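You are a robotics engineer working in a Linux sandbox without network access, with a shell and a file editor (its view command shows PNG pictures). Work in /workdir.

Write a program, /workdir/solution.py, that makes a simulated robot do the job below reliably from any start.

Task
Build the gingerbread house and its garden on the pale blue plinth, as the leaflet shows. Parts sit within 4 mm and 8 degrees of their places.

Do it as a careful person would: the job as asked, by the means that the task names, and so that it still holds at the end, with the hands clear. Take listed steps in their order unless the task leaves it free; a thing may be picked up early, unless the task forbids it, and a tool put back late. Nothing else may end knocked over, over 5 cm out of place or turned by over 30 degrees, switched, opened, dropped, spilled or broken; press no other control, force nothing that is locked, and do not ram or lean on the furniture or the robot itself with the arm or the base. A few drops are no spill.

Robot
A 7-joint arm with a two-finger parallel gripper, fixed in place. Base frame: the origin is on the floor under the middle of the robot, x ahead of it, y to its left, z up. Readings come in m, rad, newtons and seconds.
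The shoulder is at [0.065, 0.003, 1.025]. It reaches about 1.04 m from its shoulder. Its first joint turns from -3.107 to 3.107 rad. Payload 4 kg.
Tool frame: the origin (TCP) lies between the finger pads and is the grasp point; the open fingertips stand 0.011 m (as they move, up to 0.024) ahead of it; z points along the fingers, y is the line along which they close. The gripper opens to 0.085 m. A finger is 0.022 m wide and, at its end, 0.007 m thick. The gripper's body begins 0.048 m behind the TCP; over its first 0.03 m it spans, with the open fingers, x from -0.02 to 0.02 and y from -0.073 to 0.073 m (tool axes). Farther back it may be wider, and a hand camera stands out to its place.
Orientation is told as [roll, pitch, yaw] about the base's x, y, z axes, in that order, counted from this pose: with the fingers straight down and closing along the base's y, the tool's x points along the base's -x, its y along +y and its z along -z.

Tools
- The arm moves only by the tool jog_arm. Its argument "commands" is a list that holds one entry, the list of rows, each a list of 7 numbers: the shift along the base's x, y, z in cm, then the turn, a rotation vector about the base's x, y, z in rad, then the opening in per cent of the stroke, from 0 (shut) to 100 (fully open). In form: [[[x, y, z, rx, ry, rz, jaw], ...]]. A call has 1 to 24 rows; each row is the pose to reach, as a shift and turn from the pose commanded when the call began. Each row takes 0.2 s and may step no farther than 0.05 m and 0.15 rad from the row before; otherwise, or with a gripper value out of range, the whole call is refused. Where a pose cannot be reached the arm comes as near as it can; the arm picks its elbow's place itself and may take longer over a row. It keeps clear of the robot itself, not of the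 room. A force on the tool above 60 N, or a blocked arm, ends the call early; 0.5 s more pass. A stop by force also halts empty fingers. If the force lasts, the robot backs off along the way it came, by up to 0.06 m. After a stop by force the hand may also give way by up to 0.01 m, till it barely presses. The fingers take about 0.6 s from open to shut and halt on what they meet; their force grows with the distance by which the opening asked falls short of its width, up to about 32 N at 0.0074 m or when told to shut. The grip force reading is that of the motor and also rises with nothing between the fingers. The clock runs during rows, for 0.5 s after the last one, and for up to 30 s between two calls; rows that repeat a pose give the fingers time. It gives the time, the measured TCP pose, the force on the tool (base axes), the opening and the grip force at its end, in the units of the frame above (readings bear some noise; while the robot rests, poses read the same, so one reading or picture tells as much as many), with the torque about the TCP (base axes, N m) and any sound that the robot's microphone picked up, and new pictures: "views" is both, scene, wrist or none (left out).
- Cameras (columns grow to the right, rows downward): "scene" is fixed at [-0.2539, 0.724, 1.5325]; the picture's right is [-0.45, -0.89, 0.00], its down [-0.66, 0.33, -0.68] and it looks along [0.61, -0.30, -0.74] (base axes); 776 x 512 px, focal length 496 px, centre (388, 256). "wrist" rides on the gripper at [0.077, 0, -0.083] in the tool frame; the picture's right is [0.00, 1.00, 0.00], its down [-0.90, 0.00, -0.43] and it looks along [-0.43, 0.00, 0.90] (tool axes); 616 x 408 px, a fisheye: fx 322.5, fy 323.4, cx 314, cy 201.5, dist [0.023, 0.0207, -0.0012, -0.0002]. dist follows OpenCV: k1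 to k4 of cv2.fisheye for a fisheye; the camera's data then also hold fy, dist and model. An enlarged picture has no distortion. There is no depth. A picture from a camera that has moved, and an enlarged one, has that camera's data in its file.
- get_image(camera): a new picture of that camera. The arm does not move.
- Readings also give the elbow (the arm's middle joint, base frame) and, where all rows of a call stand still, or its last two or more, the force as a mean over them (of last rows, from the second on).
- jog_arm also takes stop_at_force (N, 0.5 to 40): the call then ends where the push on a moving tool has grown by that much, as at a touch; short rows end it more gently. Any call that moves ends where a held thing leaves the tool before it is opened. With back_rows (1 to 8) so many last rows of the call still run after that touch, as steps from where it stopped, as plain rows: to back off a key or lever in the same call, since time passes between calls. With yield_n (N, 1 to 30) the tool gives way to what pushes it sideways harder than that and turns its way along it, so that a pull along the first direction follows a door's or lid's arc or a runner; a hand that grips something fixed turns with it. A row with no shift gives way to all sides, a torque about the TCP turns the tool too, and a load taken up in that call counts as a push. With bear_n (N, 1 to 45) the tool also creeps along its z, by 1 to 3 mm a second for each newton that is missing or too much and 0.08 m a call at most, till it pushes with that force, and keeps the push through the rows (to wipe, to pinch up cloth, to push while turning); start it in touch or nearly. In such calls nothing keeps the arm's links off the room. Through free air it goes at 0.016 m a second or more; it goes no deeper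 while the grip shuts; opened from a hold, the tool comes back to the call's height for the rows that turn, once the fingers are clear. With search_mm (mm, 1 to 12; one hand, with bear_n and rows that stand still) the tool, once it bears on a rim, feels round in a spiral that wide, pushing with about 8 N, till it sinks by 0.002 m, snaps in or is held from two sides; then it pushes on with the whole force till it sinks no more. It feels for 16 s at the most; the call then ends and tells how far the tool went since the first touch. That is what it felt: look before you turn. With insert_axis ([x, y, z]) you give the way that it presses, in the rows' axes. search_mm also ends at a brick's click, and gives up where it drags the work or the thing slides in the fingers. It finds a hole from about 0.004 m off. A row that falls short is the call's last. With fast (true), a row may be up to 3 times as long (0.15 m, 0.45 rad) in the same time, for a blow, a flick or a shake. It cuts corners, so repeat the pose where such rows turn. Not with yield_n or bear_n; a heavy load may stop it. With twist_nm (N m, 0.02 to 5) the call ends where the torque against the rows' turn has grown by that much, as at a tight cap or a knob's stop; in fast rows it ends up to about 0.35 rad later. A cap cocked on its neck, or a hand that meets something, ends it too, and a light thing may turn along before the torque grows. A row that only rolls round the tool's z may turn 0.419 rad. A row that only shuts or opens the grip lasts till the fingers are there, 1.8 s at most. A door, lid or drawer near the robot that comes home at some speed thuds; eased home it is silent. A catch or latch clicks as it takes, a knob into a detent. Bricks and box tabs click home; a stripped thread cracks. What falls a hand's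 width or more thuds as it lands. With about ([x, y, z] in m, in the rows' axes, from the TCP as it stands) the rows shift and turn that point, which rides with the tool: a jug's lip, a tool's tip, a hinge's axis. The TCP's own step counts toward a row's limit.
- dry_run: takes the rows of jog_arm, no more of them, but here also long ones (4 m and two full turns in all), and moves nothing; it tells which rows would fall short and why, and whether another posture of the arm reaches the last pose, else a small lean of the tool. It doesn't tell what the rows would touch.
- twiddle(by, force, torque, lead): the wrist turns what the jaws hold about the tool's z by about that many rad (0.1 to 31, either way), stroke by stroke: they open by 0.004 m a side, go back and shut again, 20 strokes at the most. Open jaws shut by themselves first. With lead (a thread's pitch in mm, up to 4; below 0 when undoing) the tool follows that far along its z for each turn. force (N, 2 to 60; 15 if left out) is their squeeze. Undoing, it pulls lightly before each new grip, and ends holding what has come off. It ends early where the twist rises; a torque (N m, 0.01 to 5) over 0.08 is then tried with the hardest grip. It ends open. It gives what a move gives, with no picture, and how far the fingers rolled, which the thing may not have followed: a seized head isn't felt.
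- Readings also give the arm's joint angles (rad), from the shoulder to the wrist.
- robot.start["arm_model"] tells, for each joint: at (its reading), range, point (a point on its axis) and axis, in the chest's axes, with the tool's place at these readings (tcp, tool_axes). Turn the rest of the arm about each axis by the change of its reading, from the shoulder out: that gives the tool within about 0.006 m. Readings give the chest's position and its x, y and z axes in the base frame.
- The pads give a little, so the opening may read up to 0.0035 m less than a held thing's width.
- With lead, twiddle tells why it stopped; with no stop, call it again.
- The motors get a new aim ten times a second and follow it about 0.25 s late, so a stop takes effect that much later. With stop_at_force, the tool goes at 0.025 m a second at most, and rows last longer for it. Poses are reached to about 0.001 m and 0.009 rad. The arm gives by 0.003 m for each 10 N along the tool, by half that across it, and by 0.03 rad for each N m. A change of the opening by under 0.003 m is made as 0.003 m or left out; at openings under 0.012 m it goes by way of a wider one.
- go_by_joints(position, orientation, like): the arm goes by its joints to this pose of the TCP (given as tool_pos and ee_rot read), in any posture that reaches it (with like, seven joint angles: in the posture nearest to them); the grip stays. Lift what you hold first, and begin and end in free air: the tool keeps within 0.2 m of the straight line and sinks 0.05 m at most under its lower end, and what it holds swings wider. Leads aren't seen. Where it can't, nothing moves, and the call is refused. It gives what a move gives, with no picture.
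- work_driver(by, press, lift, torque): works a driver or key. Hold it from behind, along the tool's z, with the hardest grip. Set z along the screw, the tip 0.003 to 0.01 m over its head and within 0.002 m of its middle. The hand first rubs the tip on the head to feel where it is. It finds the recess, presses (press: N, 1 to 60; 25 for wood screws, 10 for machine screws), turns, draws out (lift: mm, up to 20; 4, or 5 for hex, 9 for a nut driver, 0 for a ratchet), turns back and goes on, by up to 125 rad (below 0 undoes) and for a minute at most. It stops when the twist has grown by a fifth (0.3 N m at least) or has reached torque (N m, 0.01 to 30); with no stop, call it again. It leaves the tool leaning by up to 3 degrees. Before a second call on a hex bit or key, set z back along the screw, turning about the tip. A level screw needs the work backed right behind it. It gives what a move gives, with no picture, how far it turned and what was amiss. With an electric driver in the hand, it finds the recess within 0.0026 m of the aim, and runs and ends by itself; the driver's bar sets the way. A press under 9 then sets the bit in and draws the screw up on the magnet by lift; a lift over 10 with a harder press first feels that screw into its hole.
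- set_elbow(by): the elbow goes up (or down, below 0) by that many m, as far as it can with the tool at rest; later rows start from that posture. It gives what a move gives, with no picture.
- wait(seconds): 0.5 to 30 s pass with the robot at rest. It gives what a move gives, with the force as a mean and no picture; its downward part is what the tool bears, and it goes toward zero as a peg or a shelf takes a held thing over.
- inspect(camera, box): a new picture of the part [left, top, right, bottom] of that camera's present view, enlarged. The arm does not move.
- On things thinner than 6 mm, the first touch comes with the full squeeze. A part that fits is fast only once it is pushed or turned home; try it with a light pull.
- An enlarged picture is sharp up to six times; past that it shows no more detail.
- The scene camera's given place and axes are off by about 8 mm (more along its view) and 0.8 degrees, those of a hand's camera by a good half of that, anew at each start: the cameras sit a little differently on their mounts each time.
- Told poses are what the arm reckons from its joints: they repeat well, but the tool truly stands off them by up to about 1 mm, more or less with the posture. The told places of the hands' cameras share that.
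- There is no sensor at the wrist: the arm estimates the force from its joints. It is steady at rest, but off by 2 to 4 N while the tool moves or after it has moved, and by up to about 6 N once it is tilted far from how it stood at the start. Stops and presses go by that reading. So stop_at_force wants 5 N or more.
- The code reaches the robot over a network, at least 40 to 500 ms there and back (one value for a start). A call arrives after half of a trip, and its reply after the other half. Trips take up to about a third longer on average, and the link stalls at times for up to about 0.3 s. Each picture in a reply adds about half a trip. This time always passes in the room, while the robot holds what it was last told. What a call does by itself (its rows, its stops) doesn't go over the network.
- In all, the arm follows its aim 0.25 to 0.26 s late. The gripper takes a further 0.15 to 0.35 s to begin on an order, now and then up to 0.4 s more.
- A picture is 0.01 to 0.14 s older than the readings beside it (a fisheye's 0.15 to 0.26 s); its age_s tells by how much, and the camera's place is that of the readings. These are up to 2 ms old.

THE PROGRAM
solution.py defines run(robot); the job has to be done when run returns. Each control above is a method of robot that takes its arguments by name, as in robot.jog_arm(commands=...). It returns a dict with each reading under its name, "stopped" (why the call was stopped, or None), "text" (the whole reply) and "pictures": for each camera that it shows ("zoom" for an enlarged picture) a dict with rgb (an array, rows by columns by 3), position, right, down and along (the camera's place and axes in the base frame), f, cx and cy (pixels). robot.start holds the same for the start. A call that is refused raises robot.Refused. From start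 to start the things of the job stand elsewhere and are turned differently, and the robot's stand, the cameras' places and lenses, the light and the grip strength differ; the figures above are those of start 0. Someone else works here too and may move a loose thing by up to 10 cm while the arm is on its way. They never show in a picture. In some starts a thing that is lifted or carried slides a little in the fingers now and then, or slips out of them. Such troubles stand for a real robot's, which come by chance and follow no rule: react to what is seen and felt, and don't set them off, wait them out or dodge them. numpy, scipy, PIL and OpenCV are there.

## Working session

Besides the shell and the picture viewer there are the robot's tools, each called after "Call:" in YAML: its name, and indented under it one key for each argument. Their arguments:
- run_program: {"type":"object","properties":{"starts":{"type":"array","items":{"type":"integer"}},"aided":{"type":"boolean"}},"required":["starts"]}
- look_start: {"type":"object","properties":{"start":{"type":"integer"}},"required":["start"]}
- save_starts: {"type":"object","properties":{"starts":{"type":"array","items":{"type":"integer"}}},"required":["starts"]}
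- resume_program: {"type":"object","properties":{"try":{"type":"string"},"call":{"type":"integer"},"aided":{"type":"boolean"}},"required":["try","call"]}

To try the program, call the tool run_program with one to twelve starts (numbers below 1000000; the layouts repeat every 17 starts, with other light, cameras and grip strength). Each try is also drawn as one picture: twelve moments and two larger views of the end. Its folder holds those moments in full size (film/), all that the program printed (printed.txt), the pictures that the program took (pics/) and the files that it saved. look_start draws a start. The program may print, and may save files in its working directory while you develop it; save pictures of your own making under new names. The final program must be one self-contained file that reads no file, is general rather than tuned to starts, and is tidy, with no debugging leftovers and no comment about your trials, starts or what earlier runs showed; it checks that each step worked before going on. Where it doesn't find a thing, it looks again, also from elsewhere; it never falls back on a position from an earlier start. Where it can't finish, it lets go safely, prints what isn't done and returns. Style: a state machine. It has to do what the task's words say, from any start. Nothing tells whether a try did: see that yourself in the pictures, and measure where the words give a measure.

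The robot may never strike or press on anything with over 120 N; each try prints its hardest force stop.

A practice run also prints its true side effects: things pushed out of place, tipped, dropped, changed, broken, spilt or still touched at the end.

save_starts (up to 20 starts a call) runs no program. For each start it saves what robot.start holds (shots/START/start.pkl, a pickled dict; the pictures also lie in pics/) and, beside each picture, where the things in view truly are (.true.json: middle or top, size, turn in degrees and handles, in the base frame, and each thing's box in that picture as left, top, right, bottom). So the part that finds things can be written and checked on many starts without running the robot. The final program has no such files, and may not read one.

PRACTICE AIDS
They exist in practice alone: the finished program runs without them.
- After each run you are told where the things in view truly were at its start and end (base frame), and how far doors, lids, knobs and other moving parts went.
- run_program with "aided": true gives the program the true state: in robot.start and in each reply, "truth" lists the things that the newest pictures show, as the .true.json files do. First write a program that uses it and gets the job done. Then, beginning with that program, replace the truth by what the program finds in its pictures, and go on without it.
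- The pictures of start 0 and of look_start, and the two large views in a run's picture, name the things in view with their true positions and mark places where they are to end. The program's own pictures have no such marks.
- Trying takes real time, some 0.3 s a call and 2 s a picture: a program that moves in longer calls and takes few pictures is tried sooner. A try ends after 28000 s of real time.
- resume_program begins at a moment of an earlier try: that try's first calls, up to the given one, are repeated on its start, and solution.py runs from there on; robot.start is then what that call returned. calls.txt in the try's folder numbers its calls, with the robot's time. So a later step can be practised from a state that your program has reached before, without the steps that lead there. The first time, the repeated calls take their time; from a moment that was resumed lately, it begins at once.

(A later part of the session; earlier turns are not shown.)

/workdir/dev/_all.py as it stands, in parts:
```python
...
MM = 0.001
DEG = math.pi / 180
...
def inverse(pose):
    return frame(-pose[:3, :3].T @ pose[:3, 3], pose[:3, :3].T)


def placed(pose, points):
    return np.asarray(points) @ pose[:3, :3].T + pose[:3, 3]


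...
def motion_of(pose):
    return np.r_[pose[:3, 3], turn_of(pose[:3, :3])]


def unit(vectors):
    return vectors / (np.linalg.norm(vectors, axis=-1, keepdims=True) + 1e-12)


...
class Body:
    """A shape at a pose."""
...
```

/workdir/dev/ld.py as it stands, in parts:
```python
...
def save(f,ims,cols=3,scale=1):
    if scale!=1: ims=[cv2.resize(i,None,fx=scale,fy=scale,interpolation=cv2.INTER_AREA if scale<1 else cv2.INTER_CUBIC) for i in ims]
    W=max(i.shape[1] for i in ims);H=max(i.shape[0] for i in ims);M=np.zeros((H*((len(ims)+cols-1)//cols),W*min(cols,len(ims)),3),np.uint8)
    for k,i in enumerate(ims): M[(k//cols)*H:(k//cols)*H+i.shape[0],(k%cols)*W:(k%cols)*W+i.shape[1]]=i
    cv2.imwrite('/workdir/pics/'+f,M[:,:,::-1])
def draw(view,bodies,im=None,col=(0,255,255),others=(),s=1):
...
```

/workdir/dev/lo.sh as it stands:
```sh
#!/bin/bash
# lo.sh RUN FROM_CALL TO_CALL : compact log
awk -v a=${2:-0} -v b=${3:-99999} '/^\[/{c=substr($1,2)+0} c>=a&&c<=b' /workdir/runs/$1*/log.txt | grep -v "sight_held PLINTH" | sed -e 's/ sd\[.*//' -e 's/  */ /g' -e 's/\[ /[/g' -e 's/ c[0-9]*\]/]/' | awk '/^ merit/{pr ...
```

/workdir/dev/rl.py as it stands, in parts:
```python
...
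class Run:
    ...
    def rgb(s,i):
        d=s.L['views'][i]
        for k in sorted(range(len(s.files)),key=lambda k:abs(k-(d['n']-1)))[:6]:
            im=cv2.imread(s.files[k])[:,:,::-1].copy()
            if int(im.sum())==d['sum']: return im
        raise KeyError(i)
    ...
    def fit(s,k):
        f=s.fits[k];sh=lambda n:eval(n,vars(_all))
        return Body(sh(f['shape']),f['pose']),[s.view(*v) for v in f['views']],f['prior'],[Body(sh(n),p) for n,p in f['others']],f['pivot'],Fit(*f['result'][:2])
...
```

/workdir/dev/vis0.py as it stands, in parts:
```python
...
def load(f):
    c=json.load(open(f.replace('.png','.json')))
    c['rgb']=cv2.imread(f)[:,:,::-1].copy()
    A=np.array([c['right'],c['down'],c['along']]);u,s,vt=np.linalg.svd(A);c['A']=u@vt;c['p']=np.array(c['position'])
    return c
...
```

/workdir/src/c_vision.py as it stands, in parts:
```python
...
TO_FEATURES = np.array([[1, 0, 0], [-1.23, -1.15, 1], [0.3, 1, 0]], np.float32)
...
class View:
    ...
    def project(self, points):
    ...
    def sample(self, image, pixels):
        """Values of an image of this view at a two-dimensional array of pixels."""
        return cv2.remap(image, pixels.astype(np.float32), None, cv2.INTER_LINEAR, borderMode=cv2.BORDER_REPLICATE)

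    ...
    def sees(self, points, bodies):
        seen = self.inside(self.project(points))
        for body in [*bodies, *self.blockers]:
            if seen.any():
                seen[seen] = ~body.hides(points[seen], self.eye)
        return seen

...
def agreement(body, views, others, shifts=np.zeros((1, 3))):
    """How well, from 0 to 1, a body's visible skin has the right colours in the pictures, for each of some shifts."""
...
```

```bash
cd /workdir; bash dev/lo.sh 024_start49 624 790 150 | grep -v "] lift\|] carry\|] check" | cut -c1-135; for s in "37 270 300" "42 690 725" "50 205 235"; do set -- $s; grep "locate" runs/024_start$1/log.txt | cut -c1-60 | tr '\n' ';'; echo; bash dev/lo.sh 024_start$1 $2 $3 120 | head -12; done
```

```text
[627 t835] reach orange gumdrop w16.0 g0.1 F[1. 1. -0.] 
 fit169 sight_part ORANGE_GUMDROP m0.67 d[1. 0. 0.4][0.1 1.2 -0.1]
[633 t853] grip w30.7 g0.1 F[3. 1. 1.] plan 2.6 g0.2 pk1.6 z[0.2 -0. -1. ] x[-1. 0. -0.2] -> z[0.1 0.1 -1. ] x[-0.7 -0.7 -0.2] r2 True
 fit170 sight_part ORANGE_GUMDROP m0.32 d[0.1 0.5 0.2][-0.2 0.3 0. ]
 ask 16.8 -> 17.5/1.7
 ask 16.6 -> 17.5/1.8
 ask 16.6 -> 17.5/2.2
[646 t883] approach w17.5 g2.4 F[4. 1. 2.] 
 fit172 sight_held ORANGE_GUMDROP m0.46 d[-0.5 0.1 0.9][0.1 1. -0. ]
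[652 t888] align w17.5 g2.3 F[1. 3. 3.] off[-0.6 -0.6 42.3][0.3 1. -0. ] done=False
 fit174 sight_held ORANGE_GUMDROP m0.54 d[22.5 -1.1 -15.5][0.1 1.3 -1.4]
[657 t892] align w17.5 g1.7 F[3. 1. 3.] off[22.2 -1.2 2.2][0. 1.3 -1.4] done=False
 fit176 sight_held ORANGE_GUMDROP m0.38 d[-0.1 0.8 -0.2][0.3 0.2 0.8]
[661 t893] insert w17.5 g1.4 F[3. 1. 3.] off[0.2 1. 16.6][0.4 0.4 0.9] done=False
 fit178 sight_held ORANGE_GUMDROP m0.50 d[-0.4 0.2 0.3][0.2 0.3 0. ]
[667 t898] release w17.5 g2.6 F[4. 2. 3.] off[-1.1 -0.4 8.1][0. 0.4 0.2] done=False
 fit179 confirm ORANGE_GUMDROP m0.52 d[-20.6 0.2 12.9][-0.1 0.4 0.6]
[672 t904] choose orange gumdrop w27.5 g0.0 F[4. 1. 1.] off[-20.6 0.2 12.9][-0.1 0.4 0.6] done=False
[672 t904] examine orange gumdrop w27.5 g0.0 F[4. 1. 1.] 
 fit180 examine ORANGE_GUMDROP m0.51 d[-1.4 -0.1 2. ][-0. 0.3 0.3]
 at_rest orange gumdrop m0.48 [-57. -85. 15.] up[0.1 -0.1 1. ] x[-0.7 0.7 0.1]
 seated orange gumdrop m0.00 [-41. -69. 1.] up[-0. 0. 1.] x[1. -0. -0.]
[681 t918] reach orange gumdrop w27.5 g0.1 F[4. 1. 1.] 
 fit181 sight_part ORANGE_GUMDROP m0.53 d[0.9 0.2 0.2][0. 0.2 -0.1]
[687 t933] grip w31.5 g0.1 F[4. 2. 3.] plan 1.0 g0.2 pk0.0 z[0.1 0.2 -1. ] x[-0.5 -0.9 -0.2] -> z[0.1 0.1 -1. ] x[-0.7 -0.7 -0.2] r2 Tr
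 fit182 sight_part ORANGE_GUMDROP m0.39 d[0.9 0.2 0.1][0.1 0. 0.1]
 ask 16.8 -> 17.5/1.8
 ask 16.6 -> 17.5/1.7
 ask 16.6 -> 17.5/1.6
 ask 16.5 -> 17.5/2.3
[700 t954] approach w17.5 g2.2 F[4. 0. 2.] 
 fit184 sight_held ORANGE_GUMDROP m0.44 d[-1.3 0.4 0.4][0.2 1.5 0.1]
[706 t959] align w17.5 g1.6 F[2. 2. 3.] off[-2.6 -0.5 42.3][0.3 1.8 0.2] done=False
 fit186 sight_held ORANGE_GUMDROP m0.53 d[14.1 -0.2 -10.7][-0.1 3.4 -0.3]
[711 t962] align w17.5 g2.1 F[3. -0. 1.] off[14.3 0.5 7.1][0.1 3.3 -0.1] done=False
 fit188 sight_held ORANGE_GUMDROP m0.36 d[-0. -0.2 0.5][0. -0.2 -0.3]
[715 t963] insert w17.5 g2.0 F[3. 0. 0.] off[-0.3 -0.7 17.7][0.1 -0. -0.5] done=False
 fit190 sight_held ORANGE_GUMDROP m0.54 d[-0.1 0.1 0.3][0.1 0. 0.1]
[721 t969] release w17.5 g1.8 F[3. -0. 3.] off[-0.1 0.1 7.5][0.2 0. -0.3] done=False
 fit191 confirm ORANGE_GUMDROP m0.49 d[-13.5 0.9 13.3][-0.7 -1.1 -0.3]
[726 t975] choose orange gumdrop w27.2 g0.0 F[3. 1. 0.] off[-13.5 0.9 13.3][-0.7 -1.1 -0.3] done=False
[726 t975] examine orange gumdrop w27.2 g0.0 F[3. 1. 0.] 
 fit192 examine ORANGE_GUMDROP m0.45 d[-0.5 -0.4 1.3][-1.1 -1.1 -0.8]
 at_rest orange gumdrop m0.46 [-53. -79. 15.] up[0. -0. 1.] x[0. -1. 0.]
 seated orange gumdrop m0.05 [-43. -71. 0.] up[0. 0. 1.] x[1. -0. 0.]
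[735 t989] reach orange gumdrop w27.2 g0.0 F[3. 3. 1.] 
 fit193 sight_part ORANGE_GUMDROP m0.52 d[0.7 0.2 0.1][-0.1 0.2 -0.1]
[741 t1004] grip w31.2 g0.1 F[4. 2. 3.] plan 1.0 g0.2 pk0.0 z[0.1 0.1 -1. ] x[-0.7 -0.7 -0.2] -> z[0.1 0.1 -1. ] x[-0.7 -0.7 -0.2] r2 T
 fit194 sight_part ORANGE_GUMDROP m0.34 d[0.8 -0.3 0.2][-0. 0. 0.]
 ask 16.8 -> 17.5/0.6
 ask 16.6 -> 17.5/1.1
 ask 16.6 -> 17.5/1.7
[752 t1020] approach w17.5 g1.7 F[2. 2. 2.] 
 fit196 sight_held ORANGE_GUMDROP m0.49 d[-2.2 1.6 2. ][0.5 -0.4 0.2]
[758 t1025] align w17.5 g1.7 F[3. 1. 2.] off[-3.2 1. 43.6][0.7 -0.3 0.2] done=False
 fit198 sight_held ORANGE_GUMDROP m0.50 d[16.2 -0.5 -12.5][0. 3.4 -0.8]
[763 t1029] align w17.5 g2.0 F[2. 4. 1.] off[16.1 -0.3 4.2][0.1 3.4 -0.6] done=False
 fit200 sight_held ORANGE_GUMDROP m0.40 d[-0.8 -0. 0.2][-0.1 0.5 0. ]
[767 t1030] insert w17.5 g2.3 F[3. 4. 1.] off[-1. -0.7 17.8][-0.2 0.9 -0.1] done=False
 fit202 sight_held ORANGE_GUMDROP m0.53 d[0.2 -0.1 0.1][-0.2 0. -0. ]
[773 t1035] release w17.5 g1.9 F[2. 3. 3.] off[0.1 0.3 6.6][-0.2 0.3 -0.2] done=False
 fit203 confirm ORANGE_GUMDROP m0.50 d[-11.8 1.8 13.4][0. -3.4 0. ]
[778 t1042] choose orange gumdrop w27.2 g0.1 F[3. 2. 0.] off[-11.8 1.8 13.4][0. -3.4 0. ] done=False
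[778 t1042] examine orange gumdrop w27.2 g0.1 F[3. 2. 0.] 
 fit204 examine ORANGE_GUMDROP m0.54 d[-2.6 -0.4 1.4][0.6 3. 0.4]
 at_rest orange gumdrop m0.55 [-53. -80. 15.] up[0. 0. 1.] x[-0. -1. 0.]
 seated orange gumdrop m0.04 [-43. -71. 0.] up[-0. 0. 1.] x[1. 0. -0.]
[787 t1056] reach orange gumdrop w27.2 g0.0 F[3. 2. 1.] 
 fit205 sight_part ORANGE_GUMDROP m0.54 d[1.2 0.2 0.2][-0.2 0.2 0.4]
   locate left roof panel m0.57 [-148. -444.   -8.] up[ 0.1 ;   locate right roof panel m0.55 [  68. -282.   -6.] up[-0. ;   locate ridge roll m0.37 [-225. -607.  -15.] up[-0.  0.  1;   locate chimney m0.56 [-157. -293.    3.] up[-0.  0.  1.] ;   locate orange gumdrop m0.63 [228. 374.  -8.] up[-0.  0.  ;   locate purple gumdrop m0.83 [150.  13.  -8.] up[0. 0. 1.];   locate ridge roll m0.13 [-216. -582.  -16.] up[-0. -0.  1;   locate ridge roll m0.47 [  -2. -397.  -10.] up[ 0. -0.  1;

[272 t344] choose right roof panel w27.3 g0.1 F[0. -1. -2.] off[-0.2 -0.2 1.3][0.7 0.2 -0.3] done=True
[272 t344] examine ridge roll w27.3 g0.1 F[0. -1. -2.] 
 fit75 examine ROLL m0.08 d[-0.1 -5.8 -2.6][0.2 0.7 0.4]
 at_rest ridge roll m0.12 [-218. -593. -15.] up[-0. -0. 1.] x[-0. -1. -0.]
 seated ridge roll m0.00 
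[279 t356] search ridge roll w27.3 g0.0 F[2. -0. -3.] 
 locate ridge roll m0.13 [-216. -582. -16.] up[-0. -0. 1.] x[-0. -1. -0.]
 seated ridge roll m0.00 
 locate ridge roll m0.47 [-2. -397. -10.] up[0. -0. 1.] x[0.9 0.4 0. ]
 seated ridge roll m0.00 [30. -0. 101.] up[-0. -0. 1.] x[1. 0. -0.]
   locate left roof panel m0.56 [  95. -217.   -6.] up[ 0. -;   locate right roof panel m0.49 [  15. -418.   -7.] up[-0. ;   locate ridge roll m0.63 [ -35. -257.  -10.] up[ 0. -0.  1;   locate chimney m0.64 [-189.  -70.   -3.] up[-0.  0.  1.] ;   locate orange gumdrop m0.64 [-58. 474.  -8.] up[ 0. -0.  ;   locate purple gumdrop m0.75 [-97. 200.  -2.] up[ 0. -0.  ;   locate purple gumdrop m0.73 [-63. 244.  -1.] up[-0.  0.  ;

[693 t930] examine purple gumdrop w31.2 g0.1 F[1. -0. -0.] 
 fit184 examine PURPLE_GUMDROP m0.00 d[0. -0. 0.][0. 0. -0.]
 at_rest purple gumdrop m0.00 [-86. 199. -2.] up[-0. -0. 1.] x[0.7 -0.7 -0. ]
 seated purple gumdrop m0.00 
[700 t940] search purple gumdrop w31.2 g0.1 F[-1. -1. 2.] 
 locate purple gumdrop m0.73 [-63. 244. -1.] up[-0. 0. 1.] x[-0.7 -0.7 -0. ]
 seated purple gumdrop m0.01 [-42. -108. 1.] up[0. -0. 1.] x[1. -0. 0.]
[712 t960] examine purple gumdrop w31.2 g0.1 F[-1. 1. 0.] 
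 fit185 examine PURPLE_GUMDROP m0.51 d[0.2 0.1 -0.1][1.1 1.4 -0.1]
 at_rest purple gumdrop m0.51 [-64. 244. -1.] up[0.1 0. 1. ] x[0.9 -0.5 0.1]
 seated purple gumdrop m0.00 
   locate left roof panel m0.60 [  32. -253.   -6.] up[ 0. -;   locate right roof panel m0.51 [  85. -402.   -6.] up[-0. ;   locate ridge roll m0.61 [-177. -400.  -15.] up[-0.  0.  1;   locate chimney m0.73 [-171. -153.   -0.] up[ 0.2 -0.   1.;   locate orange gumdrop m0.82 [-157.  278.   -2.] up[-0. -0;   locate purple gumdrop m0.83 [-119.  220.   -2.] up[0. 0. ;   locate left roof panel m0.61 [  76. -215.   -6.] up[ 0. -;

[208 t384] examine left roof panel w30.4 g0.0 F[-1. -2. -0.] 
 fit58 examine PANEL m0.00 d[-0.2 0.2 0.2][0.3 1.5 -1.5]
 at_rest left roof panel m0.03 [52. -248. -4.] up[-0. -0.1 1. ] x[-1. 0.1 -0. ]
 seated left roof panel m0.00 
[216 t399] search left roof panel w30.8 g0.0 F[-0. -1. 1.] 
 locate left roof panel m0.61 [76. -215. -6.] up[0. -0. 1.] x[0.4 -0.9 0. ]
 seated left roof panel m0.03 [30. 31. 77.] up[-0.1 -0.5 0.9] x[1. -0. -0.1]
[227 t419] examine left roof panel w30.4 g0.0 F[0. -0. 1.] 
 fit59 examine PANEL m0.70 d[-0. -0.5 0.3][1.5 -0.1 0. ]
```

```bash
cd /workdir/dev; python rl.py 024_start49 172 174 186 p=1 s=400 c=3
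```

```text
(no output)
```

View /workdir/pics/m.png

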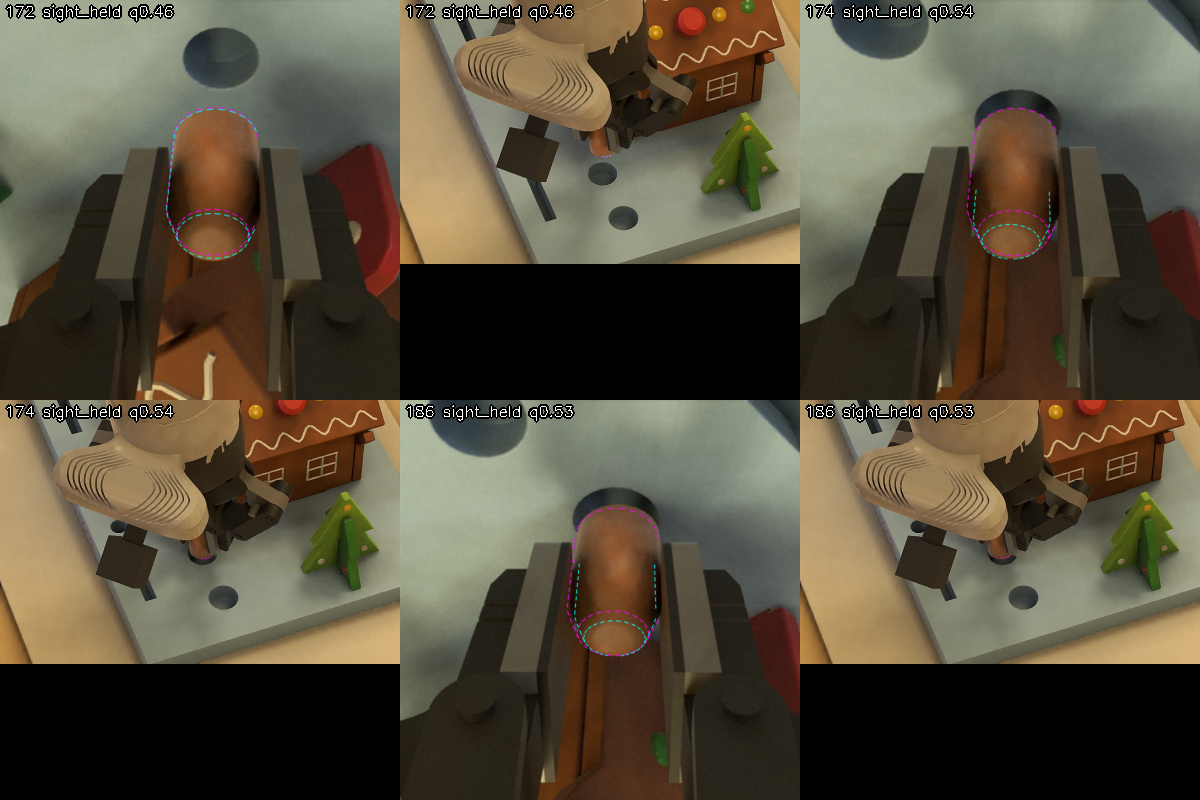

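```bash
cd /workdir/dev; cat > t28.py <<'E'
from rl import *
for d in sorted(glob.glob('/workdir/runs/024*')):
    L=pickle.load(open(d+'/log.pkl','rb'))
    F=[f for f in L['fits'] if f['shape']=='PLINTH' and f['who']=='sight_held']
    q=np.array([f['result'][1] for f in F]);D=np.array([motion_of(inverse(f['pose'])@f['result'][0]) for f in F])/np.r_[[MM]*3,[DEG]*3]
    print(os.path.basename(d),len(F),'q',np.percentile(q,[0,10,50]).round(2),'xy',np.percentile(np.linalg.norm(D[:,:2],axis=1),[50,90,100]).round(1),'z',np.percentile(D[:,2],[0,50,100]).round(1),'yaw',np.percentile(abs(D[:,5]),[50,100]).round(2))
E
python t28.py; grep PLINTH ../runs/024_start44/log.txt | sed -n 22,50p | cut -c1-90
```

```text
024_start37 76 q [0.47 0.52 0.67] xy [0.6 1.2 2.1] z [-1.1  0.2  1.2] yaw [0.03 0.2 ]
024_start39 76 q [0.33 0.46 0.62] xy [0.5 1.1 2.1] z [-0.3  0.3  1.2] yaw [0.03 0.28]
024_start42 76 q [0.46 0.57 0.67] xy [0.5 0.9 1.8] z [-0.2  0.3  1.2] yaw [0.03 0.16]
024_start43 76 q [0.41 0.61 0.69] xy [0.6 1.1 1.5] z [-0.2  0.3  1.6] yaw [0.03 0.11]
024_start44 54 q [0.49 0.54 0.66] xy [2.6 3.4 3.7] z [-0.3  0.3  0.7] yaw [0.39 0.68]
024_start45 76 q [0.48 0.54 0.7 ] xy [0.4 0.9 2. ] z [-0.3  0.2  1.4] yaw [0.02 0.32]
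024_start46 80 q [0.47 0.54 0.7 ] xy [0.5 1.  1.5] z [-0.3  0.3  0.9] yaw [0.03 0.14]
024_start47 76 q [0.44 0.54 0.68] xy [0.6 1.3 1.8] z [-0.4  0.3  1.7] yaw [0.04 0.13]
024_start48 76 q [0.44 0.55 0.64] xy [0.5 1.  1.9] z [-0.2  0.2  1. ] yaw [0.03 0.15]
024_start49 83 q [0.49 0.61 0.67] xy [1.  1.4 1.7] z [-0.3  0.2  0.6] yaw [0.05 0.15]
024_start50 76 q [0.43 0.56 0.69] xy [0.5 0.9 1.5] z [-0.4  0.3  1.2] yaw [0.03 0.14]
   fit39 sight_held PLINTH q0.70 d[-0.   0.2  0.5][ 0.  -0.1 -0. ]
   fit41 sight_held PLINTH q0.70 d[-0.2 -0.1  0.1][ 0.1 -0.1  0. ]
   fit46 sight_held PLINTH q0.63 d[-0.1  0.1  0.1][-0. -0.  0.]
   fit48 sight_held PLINTH q0.62 d[-0.5 -0.   0.1][ 0.  -0.1 -0. ]
   fit50 sight_held PLINTH q0.66 d[-0.3 -1.7  0.1][-0.1 -0.1 -0.4]
   fit52 sight_held PLINTH q0.67 d[-0.4 -2.3  0. ][-0.1 -0.1 -0.4]
   fit54 sight_held PLINTH q0.63 d[-0.4 -2.4  0.7][-0.1 -0.1 -0.7]
   fit56 sight_held PLINTH q0.67 d[-0.4 -3.5  0.1][-0.1 -0.1 -0.6]
   fit58 sight_held PLINTH q0.67 d[-0.5 -3.4  0. ][-0.1 -0.1 -0.6]
   fit60 sight_held PLINTH q0.66 d[-0.4 -3.4  0.3][-0.1 -0.1 -0.6]
   fit62 sight_held PLINTH q0.69 d[-0.3 -3.3  0.2][-0.1 -0.1 -0.6]
   fit64 sight_held PLINTH q0.68 d[-0.3 -3.3  0.2][-0.1 -0.1 -0.6]
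   fit66 sight_held PLINTH q0.66 d[-0.3 -3.6  0. ][-0.1 -0.1 -0.6]
   fit68 sight_held PLINTH q0.66 d[-0.5 -3.3 -0. ][-0.1 -0.1 -0.6]
   fit70 sight_held PLINTH q0.66 d[-0.6 -3.3  0.1][-0.1 -0.1 -0.6]
   fit72 sight_held PLINTH q0.69 d[-0.3 -3.3 -0.1][-0.1 -0.  -0.6]
   fit74 sight_held PLINTH q0.64 d[-0.5 -3.2 -0.3][-0.1  0.  -0.6]
   fit76 sight_held PLINTH q0.66 d[-0.4 -3.1 -0.3][-0.1  0.  -0.6]
   fit78 sight_held PLINTH q0.64 d[-0.3 -3.3 -0.3][-0.1  0.  -0.6]
   fit80 sight_held PLINTH q0.65 d[-0.6 -3.1 -0.2][-0.1  0.  -0.6]
   fit86 sight_held PLINTH q0.49 d[-0.1 -3.6  0.2][-0.1 -0.  -0.5]
   fit88 sight_held PLINTH q0.71 d[ 0.1 -3.5  0.6][-0.2 -0.1 -0.5]
   fit90 sight_held PLINTH q0.68 d[-0.2 -3.7  0.7][-0.2 -0.  -0.5]
   fit96 sight_held PLINTH q0.62 d[ 0.6 -2.4  0.6][-0.1  0.  -0.4]
   fit98 sight_held PLINTH q0.52 d[ 0.8 -2.4  0.7][-0.  -0.  -0.4]
   fit100 sight_held PLINTH q0.64 d[ 0.5 -2.6  0.3][ 0.  -0.  -0.4]
   fit106 sight_held PLINTH q0.61 d[ 0.9 -2.4  0.4][-0.  -0.  -0.4]
   fit108 sight_held PLINTH q0.54 d[ 0.6 -2.6  0.6][-0.   0.  -0.4]
   fit110 sight_held PLINTH q0.64 d[ 0.6 -2.5  0.4][-0.   0.  -0.4]
```

```bash
cd /workdir; cat > solution.py <<'E'
import numpy as np
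def run(robot):
    def j(rows,**k):
        r=robot.jog_arm(commands=[rows],**k); print('>>',r['stopped'],'|',r['tool_pos'],'|',r['text'][:700].replace('\n',' / ')); return r
    r=j([[1,0,0,0,0,0,100]]); print(list(r.keys()))
    j([[4*(i+1),0,0,0,0,0,100] for i in range(12)])
    j([[-1,0,0,0,0,0,100]])
    j([[0,0,0,0,0,0,100]])
E
```

```text
(no output)
```

Call:
run_program:
  starts: [0]

```text
start 0: the program ran to its end; ended at 6 s after 4 calls; force stops 0; side effects: none; picture: runs/025_start0/film.png
truly, at the start (base frame, m): candy stick middle [0.064, 0.629, 0.76], turned -45.0 degrees; window gable middle [0.315, 0.675, 0.781], turned -45.0 degrees; side wall middle [0.226, 0.764, 0.762], turned -45.0 degrees; side wall middle [0.195, 0.732, 0.762], turned -45.0 degrees; chocolate chimney middle [0.649, 0.088, 0.742], turned -58.0 degrees; door gable middle [0.283, 0.643, 0.781], turned -45.0 degrees; dark tree half middle [0.156, 0.707, 0.76], turned -45.0 degrees; dark tree half middle [0.216, 0.647, 0.76], turned -45.0 degrees; biscuit door middle [0.276, 0.587, 0.755], turned -45.0 degrees; gingerbread figure middle [0.244, 0.555, 0.763], turned -45.0 degrees; wafer fence middle [0.124, 0.675, 0.749], turned -45.0 degrees; wafer fence middle [0.184, 0.615, 0.749], turned -45.0 degrees; light tree half middle [0.467, 0.212, 0.759], turned -45.0 degrees; roof panel middle [0.615, 0.356, 0.736], turned 113.0 degrees; gumdrop middle [0.004, 0.57, 0.729], turned -45.0 degrees; light tree half middle [0.527, 0.152, 0.759], turned -45.0 degrees
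truly, at the end (base frame, m): candy stick middle [0.064, 0.629, 0.76], turned -45.0 degrees; window gable middle [0.315, 0.675, 0.781], turned -45.0 degrees; side wall middle [0.226, 0.764, 0.762], turned -45.0 degrees; side wall middle [0.195, 0.732, 0.762], turned -45.0 degrees; chocolate chimney middle [0.649, 0.088, 0.742], turned -58.0 degrees; door gable middle [0.283, 0.643, 0.781], turned -45.0 degrees; dark tree half middle [0.156, 0.707, 0.76], turned -45.0 degrees; dark tree half middle [0.216, 0.647, 0.76], turned -45.0 degrees; biscuit door middle [0.276, 0.587, 0.755], turned -45.0 degrees; gingerbread figure middle [0.244, 0.555, 0.763], turned -45.0 degrees; wafer fence middle [0.124, 0.675, 0.749], turned -45.0 degrees; wafer fence middle [0.184, 0.615, 0.749], turned -45.0 degrees; light tree half middle [0.467, 0.212, 0.759], turned -45.0 degrees; roof panel middle [0.615, 0.356, 0.736], turned 113.0 degrees; gumdrop middle [0.004, 0.57, 0.729], turned -45.0 degrees; light tree half middle [0.527, 0.152, 0.759], turned -45.0 degrees
>> None | [0.4692, -0.0293, 1.0468] | time_s: 1.3 / tool_pos: [0.4692, -0.0293, 1.0468] / ee_rot: [0.0, 0.0, -0.002] / contact_force: [0.1, 1.4, 0.0] / moment: [-0.41, 0.02, -0.01] / gripper_width: 0.0853 / grip_force: 0.2 / joint angles: [2.173, -0.805, 1.415, 1.59, 0.798, 1.667, 2.416] / elbow: [0.2379, -0.24, 1.321] / joints allow a turn about the tool's z of: [6.283, -0.873] / chest position: [0.0, 0.0001, 1.0249] / chest axes: [[1.0, 0.0, 0.0], [0.0, 1.0, 0.0], [0.0, 0.0, 1.0]]
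['stopped', 'text', 'time_s', 'tool_pos', 'ee_rot', 'contact_force', 'moment', 'gripper_width', 'grip_force', 'joint angles', 'elbow', "joints allow a turn about the tool's z of", 'chest position', 'chest axes', 'pictures']
>> None | [0.7124, -0.029, 1.0465] | time_s: 4.5 / tool_pos: [0.7124, -0.029, 1.0465] / ee_rot: [0.0, -0.002, -0.002] / contact_force: [0.2, 0.6, -0.1] / moment: [-0.24, 0.07, 0.02] / gripper_width: 0.0853 / grip_force: 0.2 / joint angles: [2.972, -1.114, 1.59, 0.222, 1.443, 2.011, 3.065] / elbow: [0.4311, -0.0519, 1.216] / out of reach, approached as far as the arm can: row 7 (row 7: joint 7 at its end (1 is at the shoulder); short by 0.037 m and 0.0 rad) / joints allow a turn about the tool's z of: [6.109, 0.0] / chest position: [0.0, 0.0001, 1.0249] / chest axes: [[1.0, 0.0, 0.0], [0.0, 1.0, 0.0], [0.0, 0.0, 1.0]]
>> None | [0.7019, -0.0298, 1.0467] | time_s: 5.4 / tool_pos: [0.7019, -0.0298, 1.0467] / ee_rot: [0.0, -0.002, -0.002] / contact_force: [0.9, -0.2, -0.6] / moment: [0.05, 0.1, 0.04] / gripper_width: 0.0853 / grip_force: 0.1 / joint angles: [2.882, -1.107, 1.545, 0.408, 1.398, 2.002, 2.948] / elbow: [0.4239, -0.0849, 1.2191] / joints allow a turn about the tool's z of: [5.934, 0.0] / chest position: [0.0, 0.0001, 1.0249] / chest axes: [[1.0, 0.0, 0.0], [0.0, 1.0, 0.0], [0.0, 0.0, 1.0]]
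>> None | [0.7019, -0.0294, 1.0462] | time_s: 6.2 / tool_pos: [0.7019, -0.0294, 1.0462] / ee_rot: [0.0, 0.0, -0.002] / contact_force: [0.3, -0.4, -0.7] / mean force: [0.45, -0.05, -0.67] / moment: [0.09, 0.0, 0.05] / gripper_width: 0.0853 / grip_force: 0.0 / joint angles: [2.883, -1.108, 1.546, 0.405, 1.398, 2.002, 2.95] / elbow: [0.4241, -0.0839, 1.2179] / joints allow a turn about the tool's z of: [5.934, 0.0] / chest position: [0.0, 0.0001, 1.0249] / chest axes: [[1.0, 0.0, 0.0], [0.0, 1.0, 0.0], [0.0, 0.0, 1.0]]
```

```bash
cd /workdir; cat dev/t25.py | head -50; cat dev/ld.py | head -20; grep -n "bench.kit\|self.kit" src/f_parts.py src/h_plan.py src/i_builder.py | cut -c1-170
```

```text
from rl import *
import time
rng=np.random.default_rng(1);who=sys.argv[1]
P={'sight_part':((1.2,1.2,.4,1,1,2),(4,4,.4,1,1,5)),'check':((1.2,1.2,1.2,2,2,2),(3,3,3,3,3,3)),'examine':((2,2,2,3.5,3.5,4),(4,4,2,4,4,8))}[who]
D=collections.defaultdict(list)
for name in sys.argv[2:]:
    R=Run(name);seen=set()
    for k,f in enumerate(R.fits):
        if f['who']!=who or f['part'] in seen or f['result'][1]<.25: continue
        seen.add(f['part'])
        b,V,prior,O,pv,r=R.fit(k)
        for v in V: v.shade=1.0
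        def T(p): return track(Body(b.shape,p),V,O,frame(placed(p,b.shape.middle)) if who!='check' else p,spread(*P[0]),spread(*P[1]))
        err=lambda a,c: np.linalg.norm(placed(a,b.shape.middle)-placed(c,b.shape.middle))/MM
        t=time.time();r0=T(r.pose);t=time.time()-t;row=[r0.merit,err(r0.pose,r.pose),t]
        ax=unit(r.pose[:3,0]*[1,1,0]) if abs(r.pose[2,0])<.7 else r.pose[:3,1]
        for d in ((ax*7,ax*-14,ax*25) if who!='check' else (UP*-6,UP*-12,ax*8)):
            q=T(shifted(r.pose,d*MM));row+=[err(q.pose,r0.pose),q.merit]
        if who!='check':
            q=T(shifted(r.pose,np.cross(ax,UP)*(-0.03 if b.shape is not PANEL else .08)));row+=[err(q.pose,r0.pose),q.merit]
        D[f['shape']].append(row)
for s,v in D.items():
    for r in v: print(f'{s[:8]:8} m{r[0]:.2f} e{r[1]:.1f} t{r[2]:.1f} |',' '.join(f'{r[i]:4.1f}/{r[i+1]:.2f}' for i in range(3,len(r),2)))
import glob,json,sys,os,pickle
_src=''.join(open(f).read() for f in sorted(glob.glob('/workdir/src/[a-y]_*.py')))
open('/workdir/dev/_all.py','w').write(_src)
from _all import *
def pic(f):
    c=json.load(open(f.replace('.png','.json')));c['rgb']=cv2.imread(f)[:,:,::-1].copy();return c
def save(f,ims,cols=3,scale=1):
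    if scale!=1: ims=[cv2.resize(i,None,fx=scale,fy=scale,interpolation=cv2.INTER_AREA if scale<1 else cv2.INTER_CUBIC) for i in ims]
    W=max(i.shape[1] for i in ims);H=max(i.shape[0] for i in ims);M=np.zeros((H*((len(ims)+cols-1)//cols),W*min(cols,len(ims)),3),np.uint8)
    for k,i in enumerate(ims): M[(k//cols)*H:(k//cols)*H+i.shape[0],(k%cols)*W:(k%cols)*W+i.shape[1]]=i
    cv2.imwrite('/workdir/pics/'+f,M[:,:,::-1])
def draw(view,bodies,im=None,col=(0,255,255),others=(),s=1):
    if im is None: im=view.rgb.copy() if s==1 else cv2.resize(view.rgb,None,fx=s,fy=s,interpolation=cv2.INTER_CUBIC)
    for b in bodies:
        P,T,n1,n2,out,L,c=b.shape.edges;R=b.pose[:3,:3];P=placed(b.pose,P);e=view.eye-P
        f1=((n1@R.T)*e).sum(1)>0;f2=((n2@R.T)*e).sum(1)>0;d=(n1*n2).sum(1)
        k=(f1!=f2)|(f1&f2&((d<.85)|(d>.9999)));k&=view.sees(P,[*bodies,*others])
        for p,t,l in zip(P[k],T[k]@R.T,L[k]):
            u=((view.project([p-t*l*.3,p+t*l*.3])+.5)*s-.5)*16
            cv2.line(im,tuple(u[0].astype(int)),tuple(u[1].astype(int)),col,1,cv2.LINE_AA,4)
src/f_parts.py:131:        self.kit, self.parts = kit, parts_in_order()
src/f_parts.py:138:        return placed(self.kit, np.array([x, y, z]) * MM)
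src/f_parts.py:148:        foot = max([130, *(placed(inverse(self.kit), point)[0] / MM + 12 for point in behind)])
src/f_parts.py:149:        return Body(LEAFLET_SPACE, self.kit @ at(foot, 0, TABLE_Z))
src/f_parts.py:153:        x, y, _ = placed(inverse(self.kit), point)
src/f_parts.py:157:        return placed(self.kit, [x, y, top])
src/f_parts.py:164:            xs, ys = (np.arange(-0.16, 0.16, cell) + middle for middle in placed(inverse(self.kit), around)[:2])
src/f_parts.py:165:        plane, votes, voters = self.kit @ at(z=-7), 0.0, 0.5
src/f_parts.py:208:        return best_of(self.measure(part, self.kit @ seat, views, 2) for seat in (part.home, part.goal)
src/f_parts.py:217:        goal = self.kit @ part.goal
src/h_plan.py:68:        front = shifted(entry, -45 * MM * self.bench.kit[:3, 0])
src/h_plan.py:96:            ways = [UP, -tool[:3, 2], -self.bench.kit[:3, 0]]
src/h_plan.py:122:        slots = [(bench.kit @ other.home, part.kind.stages) for other in bench.parts if other.home is not None and (
src/h_plan.py:135:        return slots + [(lying(shape, frame(rotation=bench.kit[:3, :3]) @ spin @ rest, spot), (12, 0))
src/h_plan.py:140:        goal, stages = self.bench.kit @ part.goal, part.kind.stages
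src/i_builder.py:19:        self.kit = self.bench = self.planner = None
src/i_builder.py:64:        points, bodies = placed(self.kit, PLINTH_TOP), self.bench.part_bodies() if self.bench else ()
src/i_builder.py:103:                self.kit = result.pose
src/i_builder.py:112:            middle = self.kit[:3, 3]
src/i_builder.py:117:            result = fit(Body(PLINTH, self.kit), [view], spread(6, 6, 6, 1, 1, 1))
src/i_builder.py:119:                yaw = round(math.atan2(self.kit[1, 0], self.kit[0, 0]) / DEG)
src/i_builder.py:123:                self.kit = result.pose
src/i_builder.py:129:            error, self.kit, residual = calibrate(tools, views, plinths, self.cameras.mount)
src/i_builder.py:136:        self.bench = Bench(self.kit)
src/i_builder.py:143:        bodies, top = self.bench.part_bodies(), placed(self.kit, PLINTH_TOP)
src/i_builder.py:144:        yaw = round(math.atan2(self.kit[1, 0], self.kit[0, 0]) / DEG)
src/i_builder.py:147:        correction = self.kit @ inverse(result.pose)
src/i_builder.py:161:                far_side = self.kit @ at(y=-side * 300)
src/i_builder.py:256:                    part.home[:2, 3] = (inverse(self.kit) @ part.pose)[:2, 3]
src/i_builder.py:283:            self.drift = self.kit @ inverse(result.pose) if result.quality > 0.4 else self.drift
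```

```bash
cd /workdir/dev; cat > t29.py <<'E'
from rl import *
D=collections.defaultdict(lambda:collections.defaultdict(list))
for d in sorted(sum([glob.glob(f'/workdir/runs/{a}*') for a in sys.argv[1:]],[])):
    L=pickle.load(open(d+'/log.pkl','rb'))
    for f in L['fits']:
        if f['shape']!='PLINTH': D[f['shape']][f['who']+('R' if f['state']=='review' else '')].append(f['result'][1])
W=['examine','sight_part','sight_held','confirm','confirmR'];print(W)
for s,v in D.items(): print(f'{s[:9]:9}',' | '.join((' '.join(f'{x:.2f}'[1:] for x in np.percentile(v[w],[0,10,50])) if v[w] else ' '*11) for w in W))
E
python t29.py 023 024
```

```text
['examine', 'sight_part', 'sight_held', 'confirm', 'confirmR']
DOOR_GABL             | .68 .76 .84 | .62 .66 .73 | .70 .71 .77 |            
WINDOW_GA .75 .75 .75 | .65 .66 .84 | .61 .63 .73 | .73 .73 .78 |            
WALL      .44 .45 .50 | .68 .73 .84 | .17 .44 .58 | .62 .64 .69 | .45 .51 .66
PANEL     .00 .52 .65 | .00 .60 .69 | .36 .45 .54 | .41 .44 .57 | .44 .48 .52
ROLL      .08 .44 .57 | .30 .37 .49 | .26 .31 .36 | .57 .60 .68 | .57 .58 .60
CHIMNEY   .22 .47 .56 | .38 .46 .72 | .21 .57 .68 | .59 .62 .72 | .39 .45 .57
DARK_TREE .57 .57 .57 | .61 .66 .72 | .50 .56 .60 | .60 .61 .68 | .43 .44 .47
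LIGHT_TRE             | .71 .73 .78 | .56 .66 .71 | .64 .68 .73 | .43 .45 .50
DOOR                  | .59 .63 .68 | .53 .58 .62 | .64 .65 .68 | .51 .52 .58
FIGURE                | .60 .63 .78 | .47 .50 .57 | .55 .56 .62 | .42 .44 .50
ORANGE_GU .43 .45 .53 | .32 .40 .59 | .00 .24 .39 | .33 .49 .61 | .62 .63 .67
PURPLE_GU .00 .46 .57 | .00 .63 .69 | .43 .48 .55 | .55 .65 .74 | .73 .75 .77
CANDY                 | .18 .41 .48 | .05 .09 .25 | .31 .38 .44 | .40 .44 .49
FENCE                 | .37 .47 .55 | .14 .19 .27 | .18 .25 .33 | .18 .23 .28
```

```bash
cd /workdir/dev; cat > t30.py <<'E'
from rl import *
shape,who=sys.argv[1:3];C=[]
for d in sorted(sum([glob.glob(f'/workdir/runs/{a}*') for a in sys.argv[3:]],[])):
    L=pickle.load(open(d+'/log.pkl','rb'))
    C+=sorted([(f['result'][1],os.path.basename(d),k) for k,f in enumerate(L['fits']) if f['shape']==shape and f['who']==who and f['state']!='review'])[:1]
ims=[]
for m,n,k in sorted(C)[:4]:
    R=Run(n);b,V,prior,O,pv,r=R.fit(k)
    for v in V: v.shade=R.fits[k]['shade']
    B=Body(b.shape,r.pose);q=fit(B,V,prior*.3,O,pv).quality
    print(n,k,f'm{m:.2f} q{q:.2f}',[f'{agreement(B,[v],O)[0]:.2f}' for v in V],end=' ')
    for v in V:
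        P,N,c=b.shape.skin;P=placed(r.pose,P);s=((unit(v.eye-P)*(N@r.pose[:3,:3].T)).sum(1)>.3)&v.sees(P,[B,*O])
        if s.sum()>3:
            F=(v.sample(v.logs,v.project(P[s])[None])[0]-v.white)@TO_FEATURES;print(np.median(F,0).round(2),F.std(0).round(2),end=' ')
        im=draw(v,[B],v.rgb.copy(),(0,255,255),O);sc=300/max(im.shape[:2]);ims.append(cv2.resize(im,None,fx=sc,fy=sc,interpolation=cv2.INTER_AREA))
    print()
save('m_'+shape+'.png',ims,4)
E
python t30.py FENCE confirm 023 024; python t30.py CANDY sight_held 023 024; python -c "
import cv2,numpy as np
a=[cv2.imread('/workdir/pics/m_%s.png'%s) for s in ('FENCE','CANDY')];cv2.imwrite('/workdir/pics/m.png',np.vstack(a))"
```

```text
023_start35 217 m0.18 q0.49 ['0.81', '0.24'] [ 0.15 -0.62 -0.71] [0.01 0.12 0.2 ] [ 0.15 -0.41 -0.54] [0.02 0.16 0.15] 
024_start50 221 m0.25 q0.52 ['0.83', '0.32'] [ 0.15 -0.65 -0.6 ] [0.01 0.08 0.21] [ 0.17 -0.41 -0.54] [0.04 0.14 0.21] 
024_start42 227 m0.25 q0.60 ['0.81', '0.29'] [ 0.15 -0.67 -0.5 ] [0.01 0.11 0.22] [ 0.16 -0.43 -0.56] [0.02 0.13 0.2 ] 
023_start40 227 m0.26 q0.56 ['0.76', '0.38'] [ 0.15 -0.61 -0.72] [0.02 0.14 0.2 ] [ 0.17 -0.48 -0.58] [0.03 0.15 0.2 ] 
024_start48 205 m0.05 q0.34 ['0.08', '0.28'] [ 0.09  0.07 -0.82] [0.27 0.08 0.52] [ 0.08 -0.01 -0.26] [0.15 0.06 0.23] 
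023_start38 206 m0.05 q0.39 ['0.14', '0.17'] [ 0.08  0.06 -0.81] [0.21 0.08 0.52] [ 0.09  0.02 -0.44] [0.15 0.04 0.21] 
023_start34 201 m0.06 q0.32 ['0.17', '0.34'] [ 0.06 -0.05 -0.96] [0.21 0.11 0.54] [ 0.08 -0.03 -0.54] [0.12 0.06 0.26] 
024_start37 195 m0.06 q0.37 ['0.15', '0.31'] [ 0.06 -0.02 -1.14] [0.25 0.12 0.63] [ 0.08 -0.01 -0.51] [0.19 0.05 0.32] 
```

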